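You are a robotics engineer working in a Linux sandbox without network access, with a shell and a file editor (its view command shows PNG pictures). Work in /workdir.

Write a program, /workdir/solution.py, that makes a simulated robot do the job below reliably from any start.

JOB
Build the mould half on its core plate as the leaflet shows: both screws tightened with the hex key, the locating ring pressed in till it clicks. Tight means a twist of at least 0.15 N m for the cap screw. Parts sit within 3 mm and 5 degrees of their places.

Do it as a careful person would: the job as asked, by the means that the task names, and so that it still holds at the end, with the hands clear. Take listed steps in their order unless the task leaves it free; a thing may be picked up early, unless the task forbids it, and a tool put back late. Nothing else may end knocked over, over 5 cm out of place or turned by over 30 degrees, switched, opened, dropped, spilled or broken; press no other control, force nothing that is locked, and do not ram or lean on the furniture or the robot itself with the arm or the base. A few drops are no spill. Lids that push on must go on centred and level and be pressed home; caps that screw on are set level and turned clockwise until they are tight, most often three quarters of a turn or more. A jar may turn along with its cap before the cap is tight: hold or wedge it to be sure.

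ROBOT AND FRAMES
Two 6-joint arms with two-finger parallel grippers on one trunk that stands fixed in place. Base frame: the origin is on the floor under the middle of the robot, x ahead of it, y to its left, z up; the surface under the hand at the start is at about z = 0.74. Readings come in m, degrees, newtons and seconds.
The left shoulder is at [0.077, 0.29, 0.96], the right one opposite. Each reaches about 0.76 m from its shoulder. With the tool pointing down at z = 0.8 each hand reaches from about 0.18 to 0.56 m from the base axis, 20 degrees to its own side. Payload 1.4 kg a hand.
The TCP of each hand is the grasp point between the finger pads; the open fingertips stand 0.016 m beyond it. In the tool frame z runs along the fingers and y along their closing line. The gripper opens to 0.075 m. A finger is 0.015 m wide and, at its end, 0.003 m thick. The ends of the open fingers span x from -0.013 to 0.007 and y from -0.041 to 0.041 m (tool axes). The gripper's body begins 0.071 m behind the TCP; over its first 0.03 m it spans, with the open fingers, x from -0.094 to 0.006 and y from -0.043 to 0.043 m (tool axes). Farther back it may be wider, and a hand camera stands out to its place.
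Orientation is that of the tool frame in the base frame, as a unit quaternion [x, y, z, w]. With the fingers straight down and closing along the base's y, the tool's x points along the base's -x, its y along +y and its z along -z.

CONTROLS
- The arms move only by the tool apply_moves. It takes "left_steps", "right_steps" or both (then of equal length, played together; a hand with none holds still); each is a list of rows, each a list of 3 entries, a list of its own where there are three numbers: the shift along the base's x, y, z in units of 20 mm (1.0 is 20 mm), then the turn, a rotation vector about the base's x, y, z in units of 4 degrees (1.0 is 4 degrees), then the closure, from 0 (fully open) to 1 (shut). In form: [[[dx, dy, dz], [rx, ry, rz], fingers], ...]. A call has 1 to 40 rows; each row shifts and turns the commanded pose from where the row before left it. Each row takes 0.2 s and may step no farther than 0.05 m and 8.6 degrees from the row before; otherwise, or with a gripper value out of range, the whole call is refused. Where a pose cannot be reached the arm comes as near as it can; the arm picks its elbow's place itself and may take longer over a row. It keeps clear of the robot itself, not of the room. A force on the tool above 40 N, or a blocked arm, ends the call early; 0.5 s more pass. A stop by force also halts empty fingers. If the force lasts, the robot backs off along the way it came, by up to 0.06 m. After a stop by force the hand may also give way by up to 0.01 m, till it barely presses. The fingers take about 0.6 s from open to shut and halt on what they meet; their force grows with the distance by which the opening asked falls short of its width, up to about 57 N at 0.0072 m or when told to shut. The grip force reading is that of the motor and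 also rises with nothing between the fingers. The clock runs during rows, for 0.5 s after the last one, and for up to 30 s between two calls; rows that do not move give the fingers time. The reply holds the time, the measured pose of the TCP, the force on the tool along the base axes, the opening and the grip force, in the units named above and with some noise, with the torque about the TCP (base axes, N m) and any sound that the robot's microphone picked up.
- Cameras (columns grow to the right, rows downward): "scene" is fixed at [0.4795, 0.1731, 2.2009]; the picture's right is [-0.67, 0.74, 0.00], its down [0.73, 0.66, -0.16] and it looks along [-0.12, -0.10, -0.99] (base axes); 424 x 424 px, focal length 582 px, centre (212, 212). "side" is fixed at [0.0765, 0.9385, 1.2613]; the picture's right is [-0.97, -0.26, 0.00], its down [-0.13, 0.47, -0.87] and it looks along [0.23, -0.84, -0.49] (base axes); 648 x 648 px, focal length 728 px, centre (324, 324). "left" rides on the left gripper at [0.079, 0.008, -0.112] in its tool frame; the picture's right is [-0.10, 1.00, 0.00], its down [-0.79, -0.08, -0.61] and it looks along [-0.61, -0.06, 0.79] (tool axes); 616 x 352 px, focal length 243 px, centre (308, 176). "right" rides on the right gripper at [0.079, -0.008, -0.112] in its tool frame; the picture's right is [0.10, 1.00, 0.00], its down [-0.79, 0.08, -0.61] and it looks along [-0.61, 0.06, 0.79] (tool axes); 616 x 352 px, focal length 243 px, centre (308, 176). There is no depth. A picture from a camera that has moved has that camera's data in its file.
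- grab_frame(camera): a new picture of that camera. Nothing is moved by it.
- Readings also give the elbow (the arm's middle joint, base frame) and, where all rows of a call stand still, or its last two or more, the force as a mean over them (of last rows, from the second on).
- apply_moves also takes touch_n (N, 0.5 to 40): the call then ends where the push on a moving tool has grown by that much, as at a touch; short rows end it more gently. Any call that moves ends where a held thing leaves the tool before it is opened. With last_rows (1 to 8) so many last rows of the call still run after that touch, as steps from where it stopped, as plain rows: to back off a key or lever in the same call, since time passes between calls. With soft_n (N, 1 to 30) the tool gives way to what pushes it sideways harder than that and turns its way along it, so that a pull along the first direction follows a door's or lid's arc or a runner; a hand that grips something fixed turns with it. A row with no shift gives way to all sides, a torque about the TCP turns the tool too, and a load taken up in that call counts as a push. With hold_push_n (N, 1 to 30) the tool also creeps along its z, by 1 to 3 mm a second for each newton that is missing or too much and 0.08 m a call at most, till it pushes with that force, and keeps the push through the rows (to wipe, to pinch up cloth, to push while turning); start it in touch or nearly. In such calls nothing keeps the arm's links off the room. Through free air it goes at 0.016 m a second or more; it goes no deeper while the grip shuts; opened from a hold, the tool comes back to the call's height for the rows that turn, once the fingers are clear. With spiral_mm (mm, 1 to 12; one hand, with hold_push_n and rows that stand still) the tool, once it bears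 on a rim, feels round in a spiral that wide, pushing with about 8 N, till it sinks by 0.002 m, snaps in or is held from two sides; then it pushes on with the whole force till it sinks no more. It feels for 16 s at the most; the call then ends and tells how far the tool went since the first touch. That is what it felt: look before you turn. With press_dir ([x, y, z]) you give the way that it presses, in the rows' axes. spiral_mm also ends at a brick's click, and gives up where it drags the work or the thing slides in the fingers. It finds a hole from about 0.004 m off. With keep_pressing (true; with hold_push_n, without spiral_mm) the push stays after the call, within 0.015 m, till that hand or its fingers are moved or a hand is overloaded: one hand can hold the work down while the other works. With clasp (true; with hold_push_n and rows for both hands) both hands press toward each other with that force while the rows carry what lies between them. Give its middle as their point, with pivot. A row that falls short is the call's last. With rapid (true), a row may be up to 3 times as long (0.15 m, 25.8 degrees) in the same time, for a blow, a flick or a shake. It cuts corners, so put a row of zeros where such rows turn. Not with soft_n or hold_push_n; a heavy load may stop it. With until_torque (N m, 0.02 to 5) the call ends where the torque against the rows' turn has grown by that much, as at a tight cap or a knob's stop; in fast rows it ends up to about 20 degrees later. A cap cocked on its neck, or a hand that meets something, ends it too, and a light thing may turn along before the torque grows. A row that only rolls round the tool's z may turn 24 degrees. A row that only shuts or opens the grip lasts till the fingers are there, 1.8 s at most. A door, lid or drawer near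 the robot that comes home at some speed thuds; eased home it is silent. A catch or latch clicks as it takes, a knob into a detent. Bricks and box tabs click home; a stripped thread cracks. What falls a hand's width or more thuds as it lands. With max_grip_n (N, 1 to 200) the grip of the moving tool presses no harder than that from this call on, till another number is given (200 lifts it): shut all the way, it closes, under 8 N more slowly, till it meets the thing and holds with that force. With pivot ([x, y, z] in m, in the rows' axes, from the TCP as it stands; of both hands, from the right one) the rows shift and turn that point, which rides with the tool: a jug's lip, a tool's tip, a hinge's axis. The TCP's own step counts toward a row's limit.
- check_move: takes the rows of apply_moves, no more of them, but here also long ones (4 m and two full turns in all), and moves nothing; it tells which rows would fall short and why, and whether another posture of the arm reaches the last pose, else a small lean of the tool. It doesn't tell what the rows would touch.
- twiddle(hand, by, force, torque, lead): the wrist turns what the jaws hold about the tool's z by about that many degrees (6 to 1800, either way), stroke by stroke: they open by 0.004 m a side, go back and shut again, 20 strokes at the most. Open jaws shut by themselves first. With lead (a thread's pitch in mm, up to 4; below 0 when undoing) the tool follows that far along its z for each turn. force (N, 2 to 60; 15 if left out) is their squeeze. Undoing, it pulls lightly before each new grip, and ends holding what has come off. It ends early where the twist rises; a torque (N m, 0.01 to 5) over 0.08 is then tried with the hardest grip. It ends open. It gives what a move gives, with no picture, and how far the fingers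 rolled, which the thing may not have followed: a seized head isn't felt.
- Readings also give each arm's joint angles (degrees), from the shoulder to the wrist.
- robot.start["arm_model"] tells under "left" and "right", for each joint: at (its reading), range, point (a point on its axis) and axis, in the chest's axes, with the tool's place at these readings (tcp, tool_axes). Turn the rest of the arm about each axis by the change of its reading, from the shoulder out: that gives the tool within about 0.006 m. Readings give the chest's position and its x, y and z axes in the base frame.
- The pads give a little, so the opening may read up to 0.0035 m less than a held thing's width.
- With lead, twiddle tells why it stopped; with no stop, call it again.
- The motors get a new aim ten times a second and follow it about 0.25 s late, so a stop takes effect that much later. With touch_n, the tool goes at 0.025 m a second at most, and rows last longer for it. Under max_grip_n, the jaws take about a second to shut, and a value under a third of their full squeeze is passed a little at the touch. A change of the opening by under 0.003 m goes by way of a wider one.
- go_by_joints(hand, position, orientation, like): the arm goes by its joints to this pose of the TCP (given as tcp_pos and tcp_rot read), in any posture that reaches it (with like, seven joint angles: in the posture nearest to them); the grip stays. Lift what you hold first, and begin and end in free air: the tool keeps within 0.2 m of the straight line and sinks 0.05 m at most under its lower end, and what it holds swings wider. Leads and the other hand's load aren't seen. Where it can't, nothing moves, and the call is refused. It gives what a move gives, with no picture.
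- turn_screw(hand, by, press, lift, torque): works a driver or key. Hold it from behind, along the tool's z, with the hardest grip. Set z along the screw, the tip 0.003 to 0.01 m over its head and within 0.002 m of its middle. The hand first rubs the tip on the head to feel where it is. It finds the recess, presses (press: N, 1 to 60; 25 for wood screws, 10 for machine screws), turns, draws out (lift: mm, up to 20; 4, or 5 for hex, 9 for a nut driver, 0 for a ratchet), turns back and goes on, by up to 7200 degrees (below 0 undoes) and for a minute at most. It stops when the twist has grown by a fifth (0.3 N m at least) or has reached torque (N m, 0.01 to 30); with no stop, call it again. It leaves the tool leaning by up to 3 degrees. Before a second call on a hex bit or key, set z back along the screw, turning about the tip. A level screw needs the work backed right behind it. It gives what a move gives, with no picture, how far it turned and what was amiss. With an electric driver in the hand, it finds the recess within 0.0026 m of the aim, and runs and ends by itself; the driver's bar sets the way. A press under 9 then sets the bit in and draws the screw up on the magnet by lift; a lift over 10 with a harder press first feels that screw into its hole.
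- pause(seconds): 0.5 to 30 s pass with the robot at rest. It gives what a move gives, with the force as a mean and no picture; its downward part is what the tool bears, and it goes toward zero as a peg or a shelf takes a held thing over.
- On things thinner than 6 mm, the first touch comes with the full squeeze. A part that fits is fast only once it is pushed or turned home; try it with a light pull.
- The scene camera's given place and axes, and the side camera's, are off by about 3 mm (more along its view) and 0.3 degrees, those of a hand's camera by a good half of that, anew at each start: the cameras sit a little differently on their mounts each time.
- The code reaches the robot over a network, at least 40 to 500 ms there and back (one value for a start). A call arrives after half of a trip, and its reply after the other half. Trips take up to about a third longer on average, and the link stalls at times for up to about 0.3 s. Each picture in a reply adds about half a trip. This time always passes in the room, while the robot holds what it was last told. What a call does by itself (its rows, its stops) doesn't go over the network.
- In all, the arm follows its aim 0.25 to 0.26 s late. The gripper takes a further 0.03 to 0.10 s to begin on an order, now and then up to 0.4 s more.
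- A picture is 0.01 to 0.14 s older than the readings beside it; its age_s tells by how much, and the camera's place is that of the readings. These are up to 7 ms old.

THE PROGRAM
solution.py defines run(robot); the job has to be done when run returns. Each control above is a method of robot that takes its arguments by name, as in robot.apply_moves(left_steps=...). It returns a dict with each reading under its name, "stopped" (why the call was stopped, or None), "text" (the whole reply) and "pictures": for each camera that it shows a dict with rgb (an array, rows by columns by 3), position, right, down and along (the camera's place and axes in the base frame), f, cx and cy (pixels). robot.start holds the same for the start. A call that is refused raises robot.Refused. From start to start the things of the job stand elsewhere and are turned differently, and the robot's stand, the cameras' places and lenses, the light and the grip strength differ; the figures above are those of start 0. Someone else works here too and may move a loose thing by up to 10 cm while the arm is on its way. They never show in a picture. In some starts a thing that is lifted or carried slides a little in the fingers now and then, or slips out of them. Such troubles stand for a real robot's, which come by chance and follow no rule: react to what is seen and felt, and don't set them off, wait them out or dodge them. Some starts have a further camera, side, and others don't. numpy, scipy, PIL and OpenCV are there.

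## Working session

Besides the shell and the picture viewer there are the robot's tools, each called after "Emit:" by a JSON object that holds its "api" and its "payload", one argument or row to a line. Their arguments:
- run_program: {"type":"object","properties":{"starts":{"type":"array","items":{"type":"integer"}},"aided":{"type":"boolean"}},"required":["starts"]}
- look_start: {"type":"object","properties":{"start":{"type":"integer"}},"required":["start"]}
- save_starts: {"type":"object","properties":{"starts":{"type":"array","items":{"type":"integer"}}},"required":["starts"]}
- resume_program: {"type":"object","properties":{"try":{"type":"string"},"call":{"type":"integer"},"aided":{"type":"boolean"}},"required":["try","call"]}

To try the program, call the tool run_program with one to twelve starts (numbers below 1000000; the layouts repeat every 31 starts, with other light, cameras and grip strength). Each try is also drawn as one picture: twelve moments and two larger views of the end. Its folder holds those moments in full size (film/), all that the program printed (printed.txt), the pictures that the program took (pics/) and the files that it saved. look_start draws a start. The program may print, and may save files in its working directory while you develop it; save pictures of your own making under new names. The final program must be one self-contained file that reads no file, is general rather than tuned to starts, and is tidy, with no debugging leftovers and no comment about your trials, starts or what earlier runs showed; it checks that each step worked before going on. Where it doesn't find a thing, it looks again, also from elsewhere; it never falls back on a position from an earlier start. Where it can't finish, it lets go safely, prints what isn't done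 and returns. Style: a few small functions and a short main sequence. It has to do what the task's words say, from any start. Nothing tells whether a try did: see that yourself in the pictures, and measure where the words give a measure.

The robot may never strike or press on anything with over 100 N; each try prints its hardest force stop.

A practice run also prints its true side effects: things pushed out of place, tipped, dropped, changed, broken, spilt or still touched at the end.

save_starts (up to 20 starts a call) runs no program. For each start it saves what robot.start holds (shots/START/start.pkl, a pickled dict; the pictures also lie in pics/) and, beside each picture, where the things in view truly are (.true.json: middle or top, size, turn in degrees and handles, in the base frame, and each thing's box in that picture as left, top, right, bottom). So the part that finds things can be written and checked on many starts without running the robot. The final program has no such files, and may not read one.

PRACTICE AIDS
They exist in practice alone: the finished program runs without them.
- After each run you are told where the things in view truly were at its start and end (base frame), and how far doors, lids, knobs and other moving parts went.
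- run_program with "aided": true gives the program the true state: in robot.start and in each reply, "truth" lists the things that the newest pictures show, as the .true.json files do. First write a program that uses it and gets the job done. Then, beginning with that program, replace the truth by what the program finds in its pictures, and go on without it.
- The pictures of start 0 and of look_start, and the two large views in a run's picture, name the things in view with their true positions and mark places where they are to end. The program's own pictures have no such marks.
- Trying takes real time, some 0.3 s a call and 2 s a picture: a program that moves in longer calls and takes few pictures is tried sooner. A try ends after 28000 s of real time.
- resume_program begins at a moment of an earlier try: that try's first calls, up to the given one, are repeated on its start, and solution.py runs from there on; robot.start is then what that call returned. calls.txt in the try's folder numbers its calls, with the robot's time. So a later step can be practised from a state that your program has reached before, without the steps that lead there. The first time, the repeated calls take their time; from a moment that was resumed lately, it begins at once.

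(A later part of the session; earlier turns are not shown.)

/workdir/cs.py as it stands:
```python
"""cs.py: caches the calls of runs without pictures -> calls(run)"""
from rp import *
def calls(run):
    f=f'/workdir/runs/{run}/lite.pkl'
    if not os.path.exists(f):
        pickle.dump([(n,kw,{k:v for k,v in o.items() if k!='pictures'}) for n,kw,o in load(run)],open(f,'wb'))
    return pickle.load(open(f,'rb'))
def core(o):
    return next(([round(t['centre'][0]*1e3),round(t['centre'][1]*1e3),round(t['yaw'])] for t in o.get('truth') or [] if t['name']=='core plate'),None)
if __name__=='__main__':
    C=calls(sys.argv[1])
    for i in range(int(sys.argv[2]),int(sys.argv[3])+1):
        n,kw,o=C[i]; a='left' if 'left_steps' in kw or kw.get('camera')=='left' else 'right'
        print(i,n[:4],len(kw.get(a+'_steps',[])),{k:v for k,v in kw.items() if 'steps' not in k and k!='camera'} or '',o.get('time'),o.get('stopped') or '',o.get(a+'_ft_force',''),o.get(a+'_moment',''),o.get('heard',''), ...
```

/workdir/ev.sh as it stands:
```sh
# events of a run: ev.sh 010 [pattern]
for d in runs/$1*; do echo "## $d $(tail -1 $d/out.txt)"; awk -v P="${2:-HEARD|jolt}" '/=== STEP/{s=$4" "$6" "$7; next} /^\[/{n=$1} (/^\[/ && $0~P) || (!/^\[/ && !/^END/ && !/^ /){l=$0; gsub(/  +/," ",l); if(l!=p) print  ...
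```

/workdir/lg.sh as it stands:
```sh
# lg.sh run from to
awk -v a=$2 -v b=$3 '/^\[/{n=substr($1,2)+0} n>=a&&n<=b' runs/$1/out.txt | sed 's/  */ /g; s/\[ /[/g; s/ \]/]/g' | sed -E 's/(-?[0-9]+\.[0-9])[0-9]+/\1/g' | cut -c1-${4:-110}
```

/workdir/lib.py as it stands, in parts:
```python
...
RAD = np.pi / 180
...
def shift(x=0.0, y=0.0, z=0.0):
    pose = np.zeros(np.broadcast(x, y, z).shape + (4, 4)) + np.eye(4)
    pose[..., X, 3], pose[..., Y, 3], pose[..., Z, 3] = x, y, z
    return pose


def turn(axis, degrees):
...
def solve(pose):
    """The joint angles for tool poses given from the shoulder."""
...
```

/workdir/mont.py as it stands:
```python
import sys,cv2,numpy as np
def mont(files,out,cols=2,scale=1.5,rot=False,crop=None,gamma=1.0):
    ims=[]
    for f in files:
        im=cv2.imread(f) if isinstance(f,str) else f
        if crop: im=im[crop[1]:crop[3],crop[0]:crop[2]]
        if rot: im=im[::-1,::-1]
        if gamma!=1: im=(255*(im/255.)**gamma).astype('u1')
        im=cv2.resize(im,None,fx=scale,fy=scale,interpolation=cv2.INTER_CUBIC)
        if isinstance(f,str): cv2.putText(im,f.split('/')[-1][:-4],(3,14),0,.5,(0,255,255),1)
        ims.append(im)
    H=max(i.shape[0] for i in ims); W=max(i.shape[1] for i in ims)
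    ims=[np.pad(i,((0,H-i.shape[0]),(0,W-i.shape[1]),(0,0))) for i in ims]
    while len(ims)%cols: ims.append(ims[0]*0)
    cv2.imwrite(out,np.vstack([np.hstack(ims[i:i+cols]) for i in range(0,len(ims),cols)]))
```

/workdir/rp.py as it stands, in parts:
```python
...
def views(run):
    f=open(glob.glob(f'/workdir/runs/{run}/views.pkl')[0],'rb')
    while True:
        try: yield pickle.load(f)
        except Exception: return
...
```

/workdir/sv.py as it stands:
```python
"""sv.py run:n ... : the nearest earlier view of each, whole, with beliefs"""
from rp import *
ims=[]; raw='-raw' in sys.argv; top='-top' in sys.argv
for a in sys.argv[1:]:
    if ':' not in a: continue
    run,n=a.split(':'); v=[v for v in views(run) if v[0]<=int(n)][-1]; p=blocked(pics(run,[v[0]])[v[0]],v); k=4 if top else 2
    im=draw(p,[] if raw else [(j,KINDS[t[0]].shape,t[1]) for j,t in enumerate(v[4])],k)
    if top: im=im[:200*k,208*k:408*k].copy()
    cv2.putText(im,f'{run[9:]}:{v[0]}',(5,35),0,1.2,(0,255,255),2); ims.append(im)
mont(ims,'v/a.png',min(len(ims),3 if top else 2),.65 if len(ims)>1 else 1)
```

View /workdir/v/a.png

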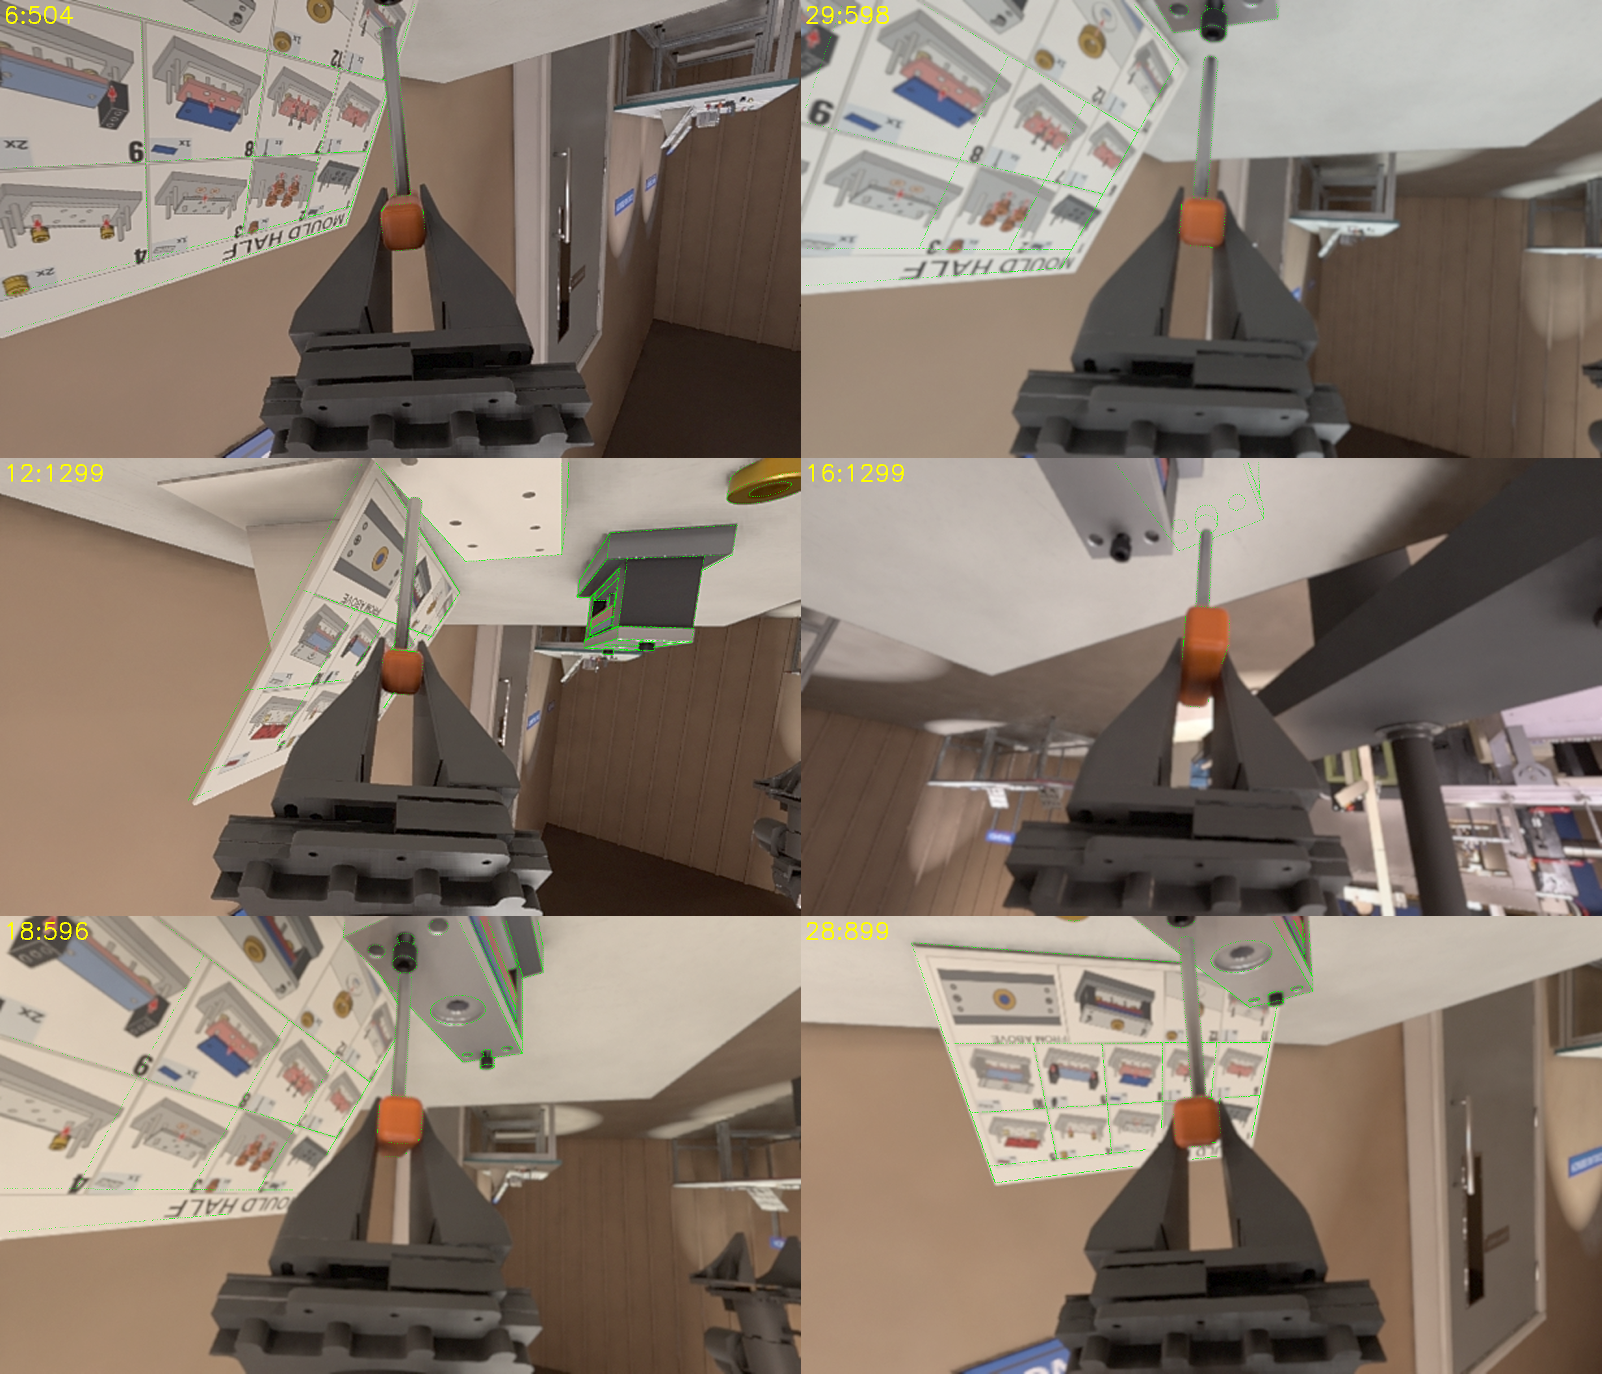

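```bash
cd /workdir; cat > si.py <<'EOF'
"""si.py PREFIX: where the key was when in, in the key's axes, per grip"""
from rp import *
import re
for d in sorted(glob.glob(f'runs/{sys.argv[1]}*')):
    G=[]
    for l in open(d+'/out.txt'):
        if 'plan hex key' in l: g=l.split()[4][0]+l.split()[6]
        if '] stroke' in l: yaw=float(l.split()[3]); G.append((g,yaw,l.split()[4],{},{}))
        if 'in?' in l:
            v=np.array([float(x) for x in re.findall(r'-?\d+\.\d*',l.split('in?')[1])][:3]); n=l.split()[0]
            G[-1][3 if abs(v[2])<2.7 else 4][n]=v@turn(Z,yaw)[:3,:3]
    for g,yaw,span,I,O in G:
        I,O=np.array(list(I.values())).reshape(-1,3),np.array(list(O.values())).reshape(-1,3)
        print(d[9:],g,yaw,span,'in',len(I),*((I[0].round(1),I.mean(0).round(1),I.std(0).round(1)) if len(I) else ()),'out',len(O),*((O[:,2].mean().round(1),O[:,2].min().round(1),O[:,2].max().round(1)) if len(O) else ()))
EOF
python si.py 014
```

```text
start10 r58 84.0 126 in 16 [-0.4  1.5 -0.2] [-1.1  0.3 -0.3] [0.7 0.6 0.8] out 10 4.0 3.0 4.5
start10 r58 69.0 66 in 31 [-0.3  0.9 -0.1] [ 0.3  0.1 -0.4] [0.9 0.7 0.5] out 13 1.9 -8.8 5.8
start12 r58 75.0 66 in 37 [1.9 1.4 2.6] [ 2.1  0.6 -0.2] [1.7 0.8 2.2] out 11 2.5 -2.8 3.4
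start12 r58 96.0 126 in 19 [-3.5  0.4  1.1] [-2.6  1.6  1. ] [2.8 2.1 1.8] out 29 4.4 -7.9 6.8
start12 r58 96.0 126 in 0 out 14 6.5 6.0 6.8
start12 r58 96.0 126 in 1 [ 5.4 -4.3 -0.4] [ 5.4 -4.3 -0.4] [0. 0. 0.] out 13 4.4 -3.1 6.1
start12 r52 96.0 126 in 1 [-2.7 -0.  -0.2] [-2.7 -0.  -0.2] [0. 0. 0.] out 3 4.6 3.4 5.7
start16 r30 54.0 126 in 15 [0.1 0.7 1.5] [-1.3  0.1  1.7] [0.8 0.4 0.2] out 13 5.8 3.5 6.7
start16 r30 99.0 186 in 19 [-1.5  4.5 -1.5] [-1.8  3.9 -2. ] [1.  0.6 0.6] out 12 -5.8 -11.0 -2.7
start16 r30 99.0 186 in 16 [-2.2  4.  -1.6] [-2.2  4.3 -1.8] [0.8 0.8 0.4] out 28 -5.5 -10.4 -2.7
start18 r45 66.0 66 in 31 [-1.   0.4  1.6] [-2.   0.2 -0.2] [0.7 0.6 0.4] out 1 3.6 3.6 3.6
start18 r58 78.0 66 in 6 [-0.4 -1.5  2.6] [0.3 0.4 0.1] [0.6 1.  1.3] out 19 4.4 2.9 6.0
start18 r58 78.0 66 in 32 [ 0.5  2.4 -1.1] [0.2 0.5 0.3] [0.6 0.8 1.5] out 19 3.3 2.7 4.2
start18 r58 78.0 66 in 0 out 0
start20 r45 66.0 66 in 33 [ 0.5  1.6 -0.4] [ 0.5  0.2 -0.2] [0.6 0.8 0.6] out 9 4.0 3.3 4.9
start20 r45 84.0 126 in 17 [0.6 0.7 0.6] [-0.5  0.5 -0.5] [0.7 0.3 0.5] out 11 3.8 3.1 4.8
start23 r52 60.0 66 in 32 [ 0.3  1.3 -0.4] [-0.8 -0.1 -0.1] [0.7 0.7 0.4] out 7 4.2 3.0 4.6
start23 r58 75.0 66 in 32 [-0.1  1.  -0.8] [ 1.   0.2 -0.7] [0.8 0.7 1.1] out 7 3.4 2.8 3.7
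start25 r30 135.0 186 in 10 [1.1 0.7 0.8] [1.6 0.5 0. ] [0.7 0.3 0.5] out 8 4.6 3.5 5.6
start25 r30 120.0 186 in 11 [ 0.6 -0.1  1.1] [0.9 0.5 0.6] [0.7 0.3 0.9] out 9 4.2 3.2 5.0
start26 r58 66.0 66 in 1 [ 8.  -0.9  0.5] [ 8.  -0.9  0.5] [0. 0. 0.] out 13 0.6 -9.3 5.6
start26 r58 66.0 66 in 32 [ 0.9  1.6 -0.2] [-1.1  0.1 -0.3] [0.9 0.7 0.5] out 10 4.2 2.8 5.2
start26 r58 108.0 126 in 14 [1.2 0.3 0.3] [-0.6 -0.2 -0.8] [1.2 0.4 0.4] out 25 4.2 3.4 5.4
start26 r52 105.0 126 in 3 [ 0.5 -0.7 -1. ] [ 1.7 -0.  -1.3] [1.  0.5 0.2] out 2 3.2 3.1 3.2
start28 l58 51.0 126 in 17 [1.6 0.5 1.1] [ 0.5 -0.1  1.3] [0.9 0.3 0.6] out 30 5.6 4.0 6.7
start28 l58 30.0 126 in 17 [ 2.7 -1.8  1. ] [ 0.5 -0.2 -0.4] [0.8 0.7 0.4] out 34 3.8 2.9 4.7
start29 r52 60.0 66 in 1 [ 6.9 -5.8  1.8] [ 6.9 -5.8  1.8] [0. 0. 0.] out 13 1.3 -8.4 7.4
start29 r52 60.0 66 in 0 out 14 1.2 -7.8 6.5
start29 r58 60.0 66 in 32 [-1.8  0.4  0.5] [1.8 0.  1.8] [1.5 1.5 0.5] out 17 3.9 -8.0 6.7
start29 r58 78.0 126 in 0 out 14 3.6 3.0 6.4
start29 r58 78.0 126 in 15 [-0.1  0.2  0.6] [-0.9 -0.1  0.1] [0.7 0.5 0.4] out 11 4.4 3.3 5.6
start4 r58 108.0 126 in 16 [0.7 1.2 2. ] [-0.6  0.1 -0.5] [0.8 0.4 0.7] out 11 3.8 3.4 4.1
start4 r58 114.0 126 in 18 [0.6 1.7 1.6] [ 1.  -1.5  0.4] [1.4 0.9 0.9] out 25 4.0 3.0 5.1
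start6 l64 48.0 126 in 10 [-3.  -0.1 -0.6] [-3.9  0.1 -0.2] [0.8 0.3 0.7] out 19 4.7 2.8 5.9
start6 l64 48.0 126 in 0 out 14 4.4 3.2 5.6
start6 l64 48.0 126 in 0 out 14 4.6 3.7 5.9
start6 l64 48.0 126 in 0 out 14 3.1 -4.9 5.2
start6 l64 48.0 126 in 0 out 14 4.5 3.4 5.4
start6 l64 48.0 126 in 0 out 14 4.2 3.5 5.0
```

```bash
cd /workdir; cat src/b_vision.py; python - <<'EOF'
from rp import *
for a in '014_start6:504 014_start29:600 014_start12:1200 014_start18:600 014_start28:900 014_start26:740 014_start10:680'.split():
    run,n=a.split(':'); v=[v for v in views(run) if v[0]<=int(n)][-1]
    print(a,[(t[0][:7],t[3],np.round(t[4],2).tolist()) for t in v[4] if t[4] and t[0] in('clamp plate','cap screw','hex key','core plate')])
EOF
```

```text
# ---------------------------------------------------------------- pictures

class Picture:
    """A camera's picture. Pixels are complex numbers; poses are given in the camera's axes."""

    def __init__(self, data):
        self.rgb = np.asarray(data['rgb'])
        self.focal, self.centre = data['f'], complex(data['cx'] - 0.5, data['cy'] - 0.5)
        self.told = shift(*np.multiply(data['position'], 1000))
        axes = np.transpose([data['right'], data['down'], data['along']])
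        self.told[:3, :3] = Rotation.from_matrix(axes).as_matrix()
        image = cv2.GaussianBlur(self.rgb.astype('f4'), (0, 0), 0.5)
        self.slopes = [cv2.Scharr(image, -1, 1 - i, i, scale=1 / 32) for i in (0, 1)]
        across, down = self.slopes
        xx, yy, xy = (cv2.transform(p, np.ones((1, 3))) for p in (across * across, down * down, across * down))
        self.tensor = cv2.merge([xx - yy, 2 * xy, xx + yy])
        self.grain = 3 + 4 * float(np.quantile(self.tensor[::4, ::4, 2], 0.4))
        self.white = np.full(3, 150.0)
        self.fields, self.blockers, self.unexplained = {}, [], np.ones(self.rgb.shape[:2], 'u1')

    def pixels(self, points):
        return self.centre + (points[..., X] + 1j * points[..., Y]) * (self.focal / np.maximum(points[..., Z], 1))

    def inside(self, pixels, border=3):
        rows, columns = self.rgb.shape[:2]
        return (abs(pixels.real - columns / 2) < columns / 2 - border) & (abs(pixels.imag - rows / 2) < rows / 2 - border)

    def trace(self, pose, edges):
        """The pixels of edge points, and their ways in pixels per mm."""
        points = carry(pose, edges[:, :3])
        pixels = self.pixels(points)
        return pixels, self.pixels(points + rotate(pose, edges[:, 3:6])) - pixels

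    def field(self, blur):
        """Each pixel's doubled edge direction, long on clear edges that stand out from those around."""
        if blur not in self.fields:
            tensor = cv2.GaussianBlur(self.tensor, (0, 0), blur)
            field = tensor[..., :2] / -(tensor[..., 2:] + self.grain / blur)
            self.fields[blur] = (field - 0.7 * cv2.blur(field, (17, 17))) * self.unexplained[..., None]
        return self.fields[blur]

    def cover(self, shape, pose, only_edges=False):
        """Leaves what a known shape covers, or only its edges, out of further searches."""
        if only_edges:
            for pixel in self.trace(pose, shape.facing(inv(pose)[:3, 3], 4000))[0]:
                cv2.circle(self.unexplained, (round(pixel.real), round(pixel.imag)), 1, 0, -1)
        for corners in [] if only_edges else shape.solids:
            points = carry(pose, corners)
            if points[:, Z].max() > 30:
                pixels = self.pixels(np.maximum(points, (-np.inf, -np.inf, 10)))
                cv2.fillConvexPoly(self.unexplained, cv2.convexHull(np.c_[pixels.real, pixels.imag].round().astype('i4')), 0)
        for field in self.fields.values():
            field[self.unexplained == 0] = 0

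    def colours(self, points, skip=None):
        """The colours at those of the points that are in view."""
        pixels = self.pixels(points[self.unblocked(points, skip)]).round()
        return self.rgb[pixels.imag.astype(int), pixels.real.astype(int)].astype('f4')

    def agreement(self, poses, edges, blur):
        """How well the picture's edges run along the given ones, for each pose."""
        scores = []
        for some in np.array_split(poses.astype('f4'), 1 + len(poses) * len(edges) // 30000):
            pixels, ways = self.trace(some, edges.astype('f4'))
            seen = sample(self.field(blur), pixels, cv2.INTER_NEAREST).view('c8')[..., 0]
            scores.append((seen * ways.conj() / (ways + 1e-9)).real.mean(-1))
        return np.concatenate(scores)

    def unblocked(self, points, skip=None):
        """Which points are in view, hidden by nothing that is known."""
        pixels = self.pixels(points)
        free = self.inside(pixels) & (points[:, Z] > 20)
        for owner, shape, back, margin, frame in self.blockers:
            near = free & (pixels.real > frame[0]) & (pixels.real < frame[1])
            near &= (pixels.imag > frame[2]) & (pixels.imag < frame[3])
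            if owner is not skip and near.any():
                free[near] = ~shape.hides(back[:3, 3], carry(back, points[near]), margin)
        return free

    def block(self, owner, shape, pose, margin):
        pixels = self.pixels(carry(pose, shape.corners))
        frame = pixels.real.min() - 9, pixels.real.max() + 9, pixels.imag.min() - 9, pixels.imag.max() + 9
        self.blockers.append((owner, shape, inv(pose), margin, frame))

    def outline(self, shape, pose, skip=None, count=900):
        """The visible edge points of a shape, and their share of those that face the camera."""
        edges = shape.facing(inv(pose)[:3, 3], count)
        free = self.unblocked(carry(pose, edges[:, :3]), skip)
        return edges[free], free.sum() / max(len(free), 1)

    def nearest_edges(self, pixels, normals, reach):
        """How far along each normal an edge lies, and how clear it is (0 to 1)."""
        steps = np.arange(-reach - 0.5, reach + 0.6, 0.5)
        across, down = (sample(s, pixels[:, None] + normals[:, None] * steps, cv2.INTER_CUBIC) for s in self.slopes)
        cos, sin = normals.real[:, None, None].astype('f4'), normals.imag[:, None, None].astype('f4')
        steep, askew = (np.sqrt(np.einsum('ijk,ijk->ij', s, s)) for s in (across * cos + down * sin, down * cos - across * sin))
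        before, here, after = steep[:, :-2], steep[:, 1:-1], steep[:, 2:]
        peaks = (here >= before) & (here > after) & (here > 1.8 * askew[:, 1:-1])
        best = np.arange(len(pixels)), (peaks * np.sqrt(here) * np.exp(-(steps[1:-1] / reach) ** 2)).argmax(1)
        before, here, after, found = before[best], here[best], after[best], peaks[best]
        between = found * 0.25 * (before - after) / np.minimum(before - 2 * here + after, -1e-6)
        return steps[best[1] + 1] + between, found * here ** 2 / (here ** 2 + self.grain)

    def leverage(self, pose, edges):
        """Edge pixels, normals, pixels per mm along them, and how a twist moves them along the normals."""
        pixels, ways = self.trace(pose, edges)
        normals = 1j * ways / (abs(ways) + 1e-9)
        outward = ((pixels - self.centre) * normals.conj()).real / self.focal
        depth = carry(pose, edges[:, :3])[:, Z:]
        pull = (np.c_[normals.real, normals.imag, -outward] * self.focal / depth) @ pose[:3, :3]
        return pixels, normals, abs(ways), np.c_[pull, np.cross(edges[:, :3], pull) * RAD]

    def search(self, pose, edges, spread):
        """The twist, among those likely under a covariance, that best lays the edges on the picture's."""
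        root = np.linalg.cholesky(spread)
        doubt = np.quantile(norm(self.leverage(pose, edges)[3] @ root, axis=1), 0.8)
        best, scale = np.zeros((1, 6)), 1.5
        while doubt * scale > 1.2:
            count = int(np.clip(8 * (doubt * scale) ** 2, 120, 2500))
            tries = np.r_[best, np.resize(best, (count, 6)) + scale * RANDOM.normal(size=(count, 6)) @ root.T]
            score = self.agreement(pose @ twist(tries), edges, 2.0 if doubt * scale > 6 else 1.0)
            score -= 0.002 * ((tries @ inv(root).T) ** 2).sum(1)
            best, scale = tries[np.argsort(-score)[:max(3, count // 60)]], scale * 0.55
        return best[0]

    def match(self, shape, pose, spread, skip=None):
        """Fits a shape near a pose of a given covariance; None if too little of it is in view."""
        edges, share = self.outline(shape, pose, skip)
        if len(edges) < 25:
            return None
        step, prior = self.search(pose, edges[:130], spread), inv(spread)
        if norm(step) > 3:
            edges, share = self.outline(shape, pose @ twist(step), skip)
            if len(edges) < 25:
                return None
        for reach in (3.5, 2.5, 1.5, 1.5):
            pixels, normals, length, lever = self.leverage(pose @ twist(step), edges)
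            offsets, clear = self.nearest_edges(pixels, normals, reach)
            change = np.zeros(6)
            for _ in range(3):
                miss = offsets - lever @ change
                weight = 1.5 * clear * np.minimum(length, 1.5) / (1 + (3 * miss / reach) ** 2) ** 2
                gain = lever.T * weight @ lever
                change = np.linalg.solve(gain + prior, lever.T @ (weight * offsets) - prior @ step)
            step = step + change
        support = np.average(clear * (abs(miss) < 0.8), weights=length)
        return Match(step, gain, support, share, step @ prior @ step)


def sample(image, pixels, method):
    return cv2.remap(image, pixels.real.astype('f4'), pixels.imag.astype('f4'), method)


Match = collections.namedtuple('Match', 'step gain support share surprise')


014_start6:504 [('hex key', True, [0.85, 0.69, 0.18])]
014_start29:600 [('clamp p', None, [0.84, 0.1, 0.17]), ('cap scr', True, [0.66, 0.34, 0.1]), ('hex key', True, [0.83, 0.91, 0.14])]
014_start12:1200 [('clamp p', None, [0.77, 0.47, 0.28]), ('cap scr', None, [0.81, 0.3, 0.01]), ('cap scr', True, [0.82, 0.37, 0.13]), ('hex key', True, [0.9, 0.67, 0.44])]
014_start18:600 [('core pl', None, [0.94, 0.06, 0.38]), ('clamp p', True, [0.77, 0.81, 1.06]), ('cap scr', True, [0.74, 0.34, 0.06]), ('cap scr', True, [0.58, 0.35, 0.27]), ('hex key', True, [0.77, 0.66, 0.18])]
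014_start28:900 [('clamp p', True, [0.74, 0.57, 0.85]), ('cap scr', True, [0.62, 0.31, 0.08]), ('hex key', True, [0.75, 0.87, 0.24])]
014_start26:740 [('clamp p', None, [0.94, 0.1, 0.5]), ('cap scr', True, [0.79, 0.31, 1.34]), ('hex key', True, [0.92, 0.8, 1.83])]
014_start10:680 [('cap scr', True, [0.78, 0.16, 0.18]), ('hex key', True, [0.85, 0.82, 0.01])]
```

```bash
cd /workdir; python - <<'EOF'
from cs import *
C=calls('014_start29')
for t in C[598][2]['truth']: print({k:v for k,v in t.items()})
EOF
sh lg.sh 014_start29 565 640 150 | head -30; python sv.py 014_start29:598 014_start26:735 014_start12:1150 -top
```

```text
{'name': 'core plate', 'centre': [0.592, -0.078, 0.787], 'size': [0.18, 0.09, 0.094], 'yaw': 82.0, 'tilt': 0, 'foot_top_z': [0.74, 0.834]}
{'name': 'support plate', 'centre': [0.592, -0.078, 0.769], 'size': [0.116, 0.056, 0.01], 'yaw': -98.0, 'tilt': 0, 'foot_top_z': [0.764, 0.774]}
{'name': 'pin retainer', 'centre': [0.592, -0.078, 0.806], 'size': [0.116, 0.056, 0.012], 'yaw': 82.0, 'tilt': 0, 'foot_top_z': [0.8, 0.812]}
{'name': 'ejector plate', 'centre': [0.592, -0.078, 0.816], 'size': [0.116, 0.056, 0.009], 'yaw': 82.0, 'tilt': 0, 'foot_top_z': [0.812, 0.821]}
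{'name': 'clamp plate', 'centre': [0.592, -0.079, 0.832], 'size': [0.18, 0.056, 0.012], 'yaw': -98.0, 'tilt': 0, 'foot_top_z': [0.826, 0.838]}
{'name': 'core insert', 'centre': [0.61, -0.064, 0.752], 'size': [0.022, 0.022, 0.023], 'yaw': -53.0, 'tilt': 0, 'foot_top_z': [0.741, 0.764]}
{'name': 'ejector pin', 'centre': [0.578, -0.06, 0.777], 'size': [0.012, 0.012, 0.069], 'yaw': -7.0, 'tilt': 0, 'foot_top_z': [0.743, 0.812]}
{'name': 'core insert', 'centre': [0.573, -0.093, 0.752], 'size': [0.022, 0.022, 0.023], 'yaw': 100.0, 'tilt': 0, 'foot_top_z': [0.741, 0.764]}
{'name': 'ejector pin', 'centre': [0.61, -0.064, 0.777], 'size': [0.012, 0.012, 0.069], 'yaw': -21.0, 'tilt': 0, 'foot_top_z': [0.743, 0.812]}
{'name': 'ejector pin', 'centre': [0.574, -0.093, 0.777], 'size': [0.012, 0.012, 0.069], 'yaw': -38.0, 'tilt': 0, 'foot_top_z': [0.743, 0.812]}
{'name': 'core insert', 'centre': [0.579, -0.059, 0.752], 'size': [0.022, 0.022, 0.023], 'yaw': -121.0, 'tilt': 0, 'foot_top_z': [0.741, 0.764]}
{'name': 'ejector pin', 'centre': [0.605, -0.098, 0.777], 'size': [0.012, 0.012, 0.069], 'yaw': -83.0, 'tilt': 0, 'foot_top_z': [0.743, 0.812]}
{'name': 'sprue puller', 'centre': [0.592, -0.078, 0.783], 'size': [0.012, 0.012, 0.057], 'yaw': -9.0, 'tilt': 0, 'foot_top_z': [0.755, 0.812]}
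{'name': 'return spring', 'centre': [0.585, -0.125, 0.787], 'size': [0.02, 0.019, 0.026], 'yaw': 36.0, 'tilt': 0, 'foot_top_z': [0.774, 0.8]}
{'name': 'spacer block', 'centre': [0.581, -0.152, 0.795], 'size': [0.024, 0.056, 0.062], 'yaw': 82.0, 'tilt': 0, 'foot_top_z': [0.764, 0.826]}
{'name': 'return spring', 'centre': [0.598, -0.032, 0.787], 'size': [0.02, 0.019, 0.026], 'yaw': 172.0, 'tilt': 0, 'foot_top_z': [0.774, 0.8]}
[567] left True [0.9 0.7 6.8] [0.3 0.1 -0.2 -0.6 0.6 0.4]
[567] plan hex key right tilt 52 x 0 w 16 price 26.1 take 2.2 use 23.4 
[573] width 15.1 [-1.7 0.1 -2.6 -0.3 0.3 0.1]
[575] stroke 23.8 60 66
[583] line 3 [1.1 0.4 -1.2 -0.1 -0.3 0.0]
[584] in? [2.3 1.4 5.3]
[584] in? [2.3 1.4 5.3]
[585] in? [4.2 4.2 4.9]
[585] STROKE 0 1 search aim [0. 0.] key [-0.4 -0.0 0.5 -0.8] screw [74.0 -0.1 22.9] end [5.7 -1.5 4.9] False
[591] in? [-0.5 -0.7 4.8]
[592] in? [3.3 -7.3 -7.0]
[593] in? [-0.1 -8.0 -8.3]
[593] STROKE 1 2 search aim [0. 0.] key [-0.7 -0.0 0.5 -0.9] screw [74.0 -0.2 23.0] end [-7.0 -3.9 -8.3] False
[599] in? [3.5 1.8 6.0]
[600] in? [-2.9 -9.4 -6.9]
[601] in? [-5.0 -8.7 -8.1]
[601] STROKE 2 3 search aim [0. 0.] key [-0.9 -0.0 0.6 -1.0] screw [74.1 -0.2 22.9] end [-10.1 -0.0 -8.1] False
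[604] hold True [0.7 0.9 1.3] [1.3 -0.0 -0.3 -0.0 -1.3 0.0]
[606] jolt hex key [-0.0 -0.0 1.2 -0.0 -0.0 0.0] [0.8 0.8]
[606] hold True [0.8 0.9 4.9] [-0.0 -0.0 1.1 -0.0 -0.0 0.0]
[607] in? [-0.1 -0.9 5.2]
[608] in? [4.9 3.4 7.4]
[609] in? [8.4 3.1 1.7]
[609] STROKE 3 4 search aim [0. 0.] key [0.3 -0.0 1.4 -2.3] screw [74.1 -0.2 22.9] end [6.9 -5.7 1.7] False
[613] hold True [0.8 0.9 0.5] [1.5 0.1 -0.1 0.0 -1.3 0.1]
[616] in? [1.0 1.1 5.1]
[617] in? [0.2 2.7 5.2]
[618] in? [1.2 0.3 2.9]
[618] STROKE 4 5 search aim [0. 0.] key [1.8 0.0 1.3 -3.6] screw [74.1 -0.2 22.8] end [0.9 -0.9 2.9] False
[620] TROUBLE
```

View /workdir/v/a.png

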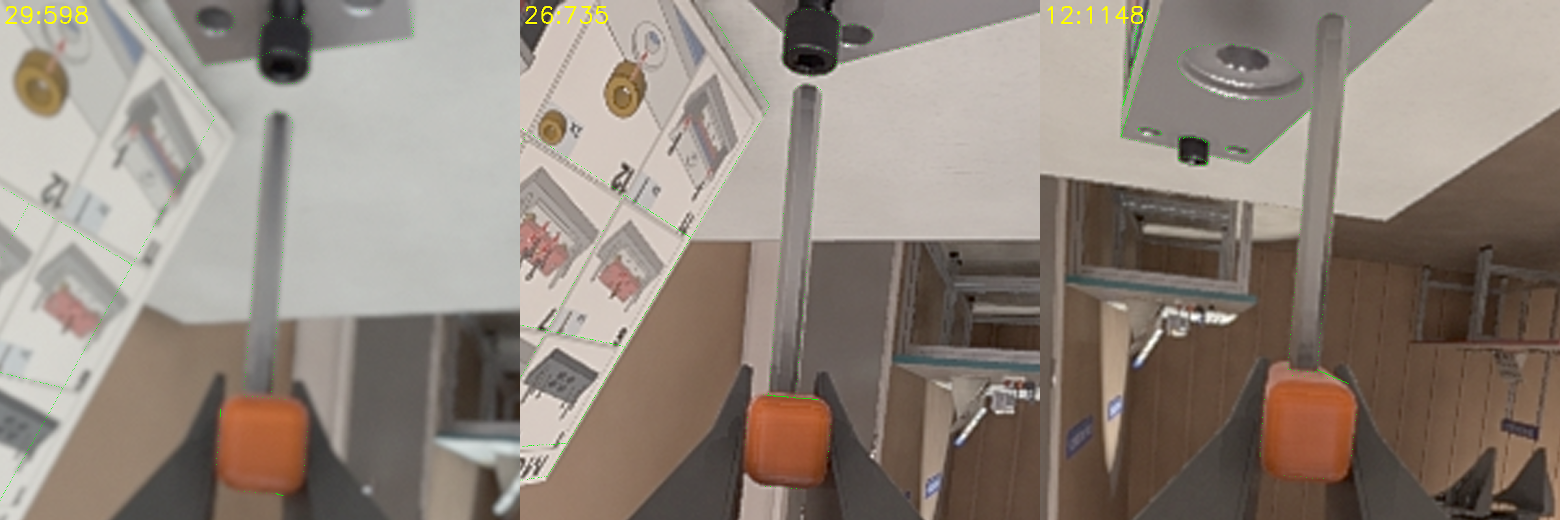

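```bash
cd /workdir; sh ev.sh 014 "LOST|SLIP|BEWIL|shove|PRICE|route" | grep -v "hex key needs" | uniq | cut -c1-110
```

```text
## runs/014_start10 END calls 945 real 2922 cpu 44
<6 support plate> [165] LOST support plate [0.1 0.7 0.06]
[165] the support plate is not where it was
<26 t=2337 > [944] The mould half is built.
## runs/014_start12 END calls 1401 real 4493 cpu 72
<1 t=0 > [24] the right arm was stopped in row 12 (right hand): the arm was blocked; the 
<3 core insert> [88] LOST return spring [0.46 0.58 0.07]
<4 core insert> [110] LOST locating ring [0.7 1. 4.1]
<5 core insert> [130] route 7 2024.5
<15 ejector plate> [376] SLIP [567.57 361.85 853.44] stopped in row 10 (left hand): the held t
[376] the ejector plate slipped out of the fingers
[1397] Traceback (most recent call last):
[1397] KeyboardInterrupt
## runs/014_start16 END calls 1401 real 3189 cpu 117
<1 t=0 > [38] the right arm needs more room from the robot's body
[88] LOST return spring [0.39 0.67 5.38]
[92] LOST return spring [0.34 1. 2.57]
<7 return spring> [301] LOST pin retainer [ 0.87 0.79 62.1 ]
[301] LOST return spring [0.19 1. 3.27]
[301] the return spring is not where it was
[314] LOST return spring [0.51 1. 0.96]
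[314] the return spring is not where it was
[325] LOST return spring [0.5 1. 1.77]
[325] the return spring is not where it was
[336] LOST return spring [0.5 1. 0.52]
[336] the return spring is not where it was
<9 pin retainer> [459] LOST pin retainer [ 0.26 0.87 11.58]
[459] the pin retainer is not where it was
[467] LOST pin retainer [ 0.27 0.87 12.08]
[467] the pin retainer is not where it was
[469] LOST ejector plate [0.4 1. 0.74]
[475] LOST core plate [0.58 0.61 2. ]
[475] LOST pin retainer [ 0.22 0.9 10.83]
[475] the pin retainer is not where it was
[483] LOST pin retainer [ 0.21 0.9 16.83]
[509] LOST core plate [0.49 0.71 1.1 ]
[511] LOST ejector plate [0.39 1. 0.07]
[513] the core plate cannot be found
[515] LOST pin retainer [ 0.3 0.89 11.78]
[521] LOST pin retainer [ 0.24 0.66 16.24]
<11 ejector pin> [655] no arm can bring the ejector pin to its place
<15 ejector plate> [742] shove 13 1008.714094027861 0.5881062920067848 [-47.39 36.73]
<22 t=2345 > [1171] the cap screw does not get tight
[1400] Traceback (most recent call last):
[1400] KeyboardInterrupt
## runs/014_start18 END calls 1401 real 4599 cpu 99
<3 core insert> [67] LOST locating ring [0.61 1. 1.64]
<5 core insert> [111] LOST core insert [0.06 1. 0.03]
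[111] the core insert is not where it was
<20 cap screw> [495] the right arm was stopped in row 4 (right hand): the force on the tool pass
[1399] Traceback (most recent call last):
[1399] KeyboardInterrupt
## runs/014_start20 END calls 1231 real 3574 cpu 46
<24 t=2179 > [1080] the locating ring does not click
<26 t=2534 > [1230] Not done: pressing the locating ring in
## runs/014_start23 END calls 1160 real 3057 cpu 61
<19 cap screw> [459] LOST locating ring [0.52 0.63 0.2 ]
<26 t=2327 > [1159] The mould half is built.
## runs/014_start25 END calls 969 real 2790 cpu 43
<1 t=0 > [43] LOST return spring [0.54 1. 1.04]
<18 clamp plate> [439] shove 9 1008.6239159974422 3.6200349835181025 [39.91 2.7 ]
<24 t=1892 > [818] the locating ring does not click
<26 t=2330 > [968] Not done: pressing the locating ring in
## runs/014_start26 END calls 1401 real 4284 cpu 69
<4 core insert> [108] SLIP [ 404.31 -249.14 855.62] stopped in row 8 (right hand): the held
[108] the core insert slipped out of the fingers
[165] the core insert cannot be lined up
[194] LOST core plate [0.18 0.88 7.25]
[246] the core insert does not go in
[268] LOST core insert [0.64 0.62 0.03]
<7 return spring> [338] LOST return spring [0.09 1. 0.19]
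[338] the return spring is not where it was
<15 ejector plate> [550] shove 19 1020.6276668049222 1.4541534447446978 [-86.77 23.91]
<24 t=3002 > [1396] Traceback (most recent call last):
[1396] KeyboardInterrupt
## runs/014_start28 END calls 1060 real 3346 cpu 78
<6 support plate> [152] BEWILDERED 3
[152] LOST pin retainer [0.58 1. 4.79]
[180] LOST rack [0.18 0.74 3.8 ]
<9 pin retainer> [260] no arm can bring the pin retainer to its place
<10 sprue puller> [288] LOST rack [ 0.9 0.58 79.46]
<17 spacer block> [454] LOST locating ring [0.52 0.56 1.6 ]
<26 t=2321 > [1059] The mould half is built.
## runs/014_start29 END calls 1310 real 4082 cpu 54
<26 t=2818 > [1309] The mould half is built.
## runs/014_start4 END calls 865 real 2783 cpu 41
<5 core insert> [107] LOST return spring [0.48 0.73 0.1 ]
<26 t=2081 > [864] The mould half is built.
## runs/014_start6 END calls 1009 real 2577 cpu 33
<15 ejector plate> [316] shove 19 2000.602493761535 1.7272816599780514 [-89. -13.37]
<23 t=2037 > [1008] Not done: tightening a cap screw, tightening a cap screw, putting the hex k
```

```bash
cd /workdir; python - <<'EOF'
from cs import *
def show(run,i,a):
    C=calls(run)
    for j in (i-1,i):
        while C[j][0]!='apply_moves': j-=1
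        o=C[j][2]; P=shift(*np.multiply(o[a+'_tcp_pos'],1e3)); P[:3,:3]=Rotation.from_quat(o[a+'_tcp_rot']).as_matrix()
        print(j,[k for k in C[j][1]],len(C[j][1].get(a+'_steps',[])),P[:3,3],solve(inv(shift(60,300 if a=='left' else -300,960))@P).round(0),o[a+'_ft_force'],o[a+'_gripper_width'])
    print([l for l in o['text'].split('\n') if not l.startswith(('left_','right_','chest'))]); R=C[i][1][a+'_steps']
    o=C[i-1][2] if C[i-1][0]=='apply_moves' else C[i-2][2]; P=shift(*np.multiply(o[a+'_tcp_pos'],1e3)); P[:3,:3]=Rotation.from_quat(o[a+'_tcp_rot']).as_matrix()
    for d,r,c in R[:16]:
        P[:3,3]+=np.multiply(d,20); P[:3,:3]=Rotation.from_rotvec(np.multiply(r,4*RAD)).as_matrix()@P[:3,:3]; print('  ',P[:3,3].round(),solve(inv(shift(60,300 if a=='left' else -300,960))@P).round(0))
show('014_start12',24,'right'); show('014_start18',495,'right')
EOF
sh lg.sh 014_start18 486 505; sh lg.sh 014_start12 0 24 | cut -c1-90
```

```text
22 ['right_steps'] 23 [530.5 -57.7 885.1] [ 17.  70.  22.  85. -46. -80.] [5.0, 1.1, -0.7] 0.075
24 ['right_steps'] 12 [383.3 -53.3 923.5] [ 36.   7. 117.  17.  -4.  -4.] [-1.6, -1.0, -2.1] 0.075
['time: 59.2', "right joints allow a turn about the tool's z of: [120.0, -110.0]", 'stops so far: 1', 'stopped in row 12 (right hand): the arm was blocked; the commanded pose is now the measured one']
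   [523. -60. 871.] [ 17.  70.  23.  85. -46. -80.]
   [516. -57. 872.] [ 19.  66.  30.  81. -43. -74.]
   [509. -50. 885.] [ 21.  58.  41.  72. -37. -64.]
   [498. -45. 898.] [ 24.  50.  53.  64. -32. -54.]
   [484. -41. 909.] [ 26.  43.  64.  56. -27. -45.]
   [467. -39. 918.] [ 28.  35.  74.  48. -22. -36.]
   [449. -39. 925.] [ 30.  28.  85.  40. -18. -28.]
   [430. -40. 931.] [ 32.  21.  94.  33. -13. -20.]
   [411. -43. 934.] [ 34.  14. 104.  26.  -9. -12.]
   [396. -46. 935.] [ 35.   9. 111.  21.  -6.  -6.]
   [389. -48. 936.] [ 36.   7. 114.  18.  -4.  -3.]
   [389. -48. 936.] [ 36.   7. 114.  18.  -4.  -3.]
494 ['right_steps'] 4 [508.4 153.5 877.4] [46. 50. 75. -3.  4.  5.] [-1.1, -1.4, 0.3] 0.0121
495 ['right_steps'] 26 [510.2 153.6 876.2] [46. 50. 74. -2.  3.  5.] [0.2, 0.5, -0.9] 0.0121
['time: 959.9', "right joints allow a turn about the tool's z of: [110.0, -120.0]", 'stops so far: 1, the hardest at 40 N', 'stopped in row 4 (right hand): the force on the tool passed its limit at 40 N (the readings are from after the stop); the commanded pose is now the measured one']
   [507. 150. 871.] [46. 50. 74. -1.  3.  5.]
   [508. 150. 872.] [46. 50. 74. -1.  3.  4.]
   [511. 156. 894.] [46. 49. 74. -1.  3.  5.]
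   [504. 150. 868.] [46. 50. 75. -1.  4.  5.]
   [504. 150. 871.] [46. 50. 75. -1.  4.  5.]
   [514. 153. 894.] [46. 49. 74. -2.  4.  4.]
   [507. 147. 868.] [45. 50. 75. -1.  3.  4.]
   [510. 150. 873.] [45. 50. 74. -1.  3.  4.]
   [511. 157. 894.] [46. 49. 74. -2.  4.  5.]
   [504. 151. 868.] [46. 50. 75. -1.  4.  5.]
   [504. 153. 877.] [46. 49. 75. -2.  4.  5.]
   [510. 151. 890.] [46. 48. 75. -3.  3.  5.]
   [506. 145. 868.] [45. 49. 76. -2.  2.  4.]
   [509. 146. 872.] [45. 50. 75. -1.  3.  5.]
   [512. 154. 892.] [46. 49. 73. -1.  3.  5.]
   [509. 152. 872.] [46. 51. 73.  0.  4.  6.]
[486] line 4 [0.1 -0.5 0.7 0.0 0.3 -0.1]
[487] sink to 68 [-0.2 0.2 67.7 0.0 0.0 0.0]
[488] sink to 56 [1.2 0.9 61.4 0.1 -0.4 0.1]
[489] wiggled [-2.7 1.1 54.8 0.2 0.6 0.1]
[490] sink to 30 [-1.3 0.7 33.1 0.1 0.0 0.0]
[491] wiggled [-2. 0.5 30.3 -0.0 0.1 0.2]
[492] sink to 5 [0.1 0.7 9.0 0. -0.2 -0.0]
[493] wiggled [-0.3 0.8 7.7 0.0 -0.4 0.3]
[494] sink to -1 [-0.4 0.7 3.4 0.2 -0.2 0.1]
[495] TROUBLE
the right arm was stopped in row 4 (right hand): the force on the tool passed its limit at 40 N (the readings 
[505] line 3 [-0.2 -0.7 -0.7 -0.2 0.3 -0.1]
[0] === STEP 1 get_bearings t=0
[1] found leaflet [709.8 -11.6 738.] 1.0 None
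[1] found core plate [504.9 70.2 740.] 1.0 [0.7 1. 0.2]
[1] found rack [577.2 -105.5 740.] 1.0 [0.7 1. 1.5]
[1] found ejector plate [567.2 428.3 740.] 1.0 [0.8 1. 0.0]
[1] found support plate [385.7 44.2 740.] 1.0 [0.7 0.7 0.2]
[1] found spacer block [424.1 437.8 740.] 1.0 [0.9 1. 0.0]
[1] found spacer block [524.2 267.6 740.] 1.0 [0.9 1. 0.0]
[1] found locating ring [447.9 -95.5 740.] 1.0 [0.8 1. 0.3]
[1] found core insert [378.7 -173.5 740.] 1.0 [1. 1. 0.0]
[1] found core insert [474.3 -190.4 740.] 1.0 [0.9 1. 0.1]
[1] found core insert [544.1 -376.7 740.] 1.0 [0.9 1. 0.0]
[1] found core insert [491.1 -395.4 740.] 1.0 [0.8 1. 0.1]
[1] found return spring [317.8 -25.6 740.] 1.0 [0.9 1. 0.0]
[1] found return spring [481.1 370.1 740.] 1.0 [0.9 1. 0.2]
[4] found clamp plate [389.3 75.7 740.] 1.0 [0.9 1. 0.6]
[4] found pin retainer [337.0 377.7 740.] 1.0 [0.8 1. 0.2]
[4] found support plate [383.8 268.0 740.] 1.0 [0.7 1. 0.0]
[24] TROUBLE
the right arm was stopped in row 12 (right hand): the arm was blocked; the commanded pose 
```

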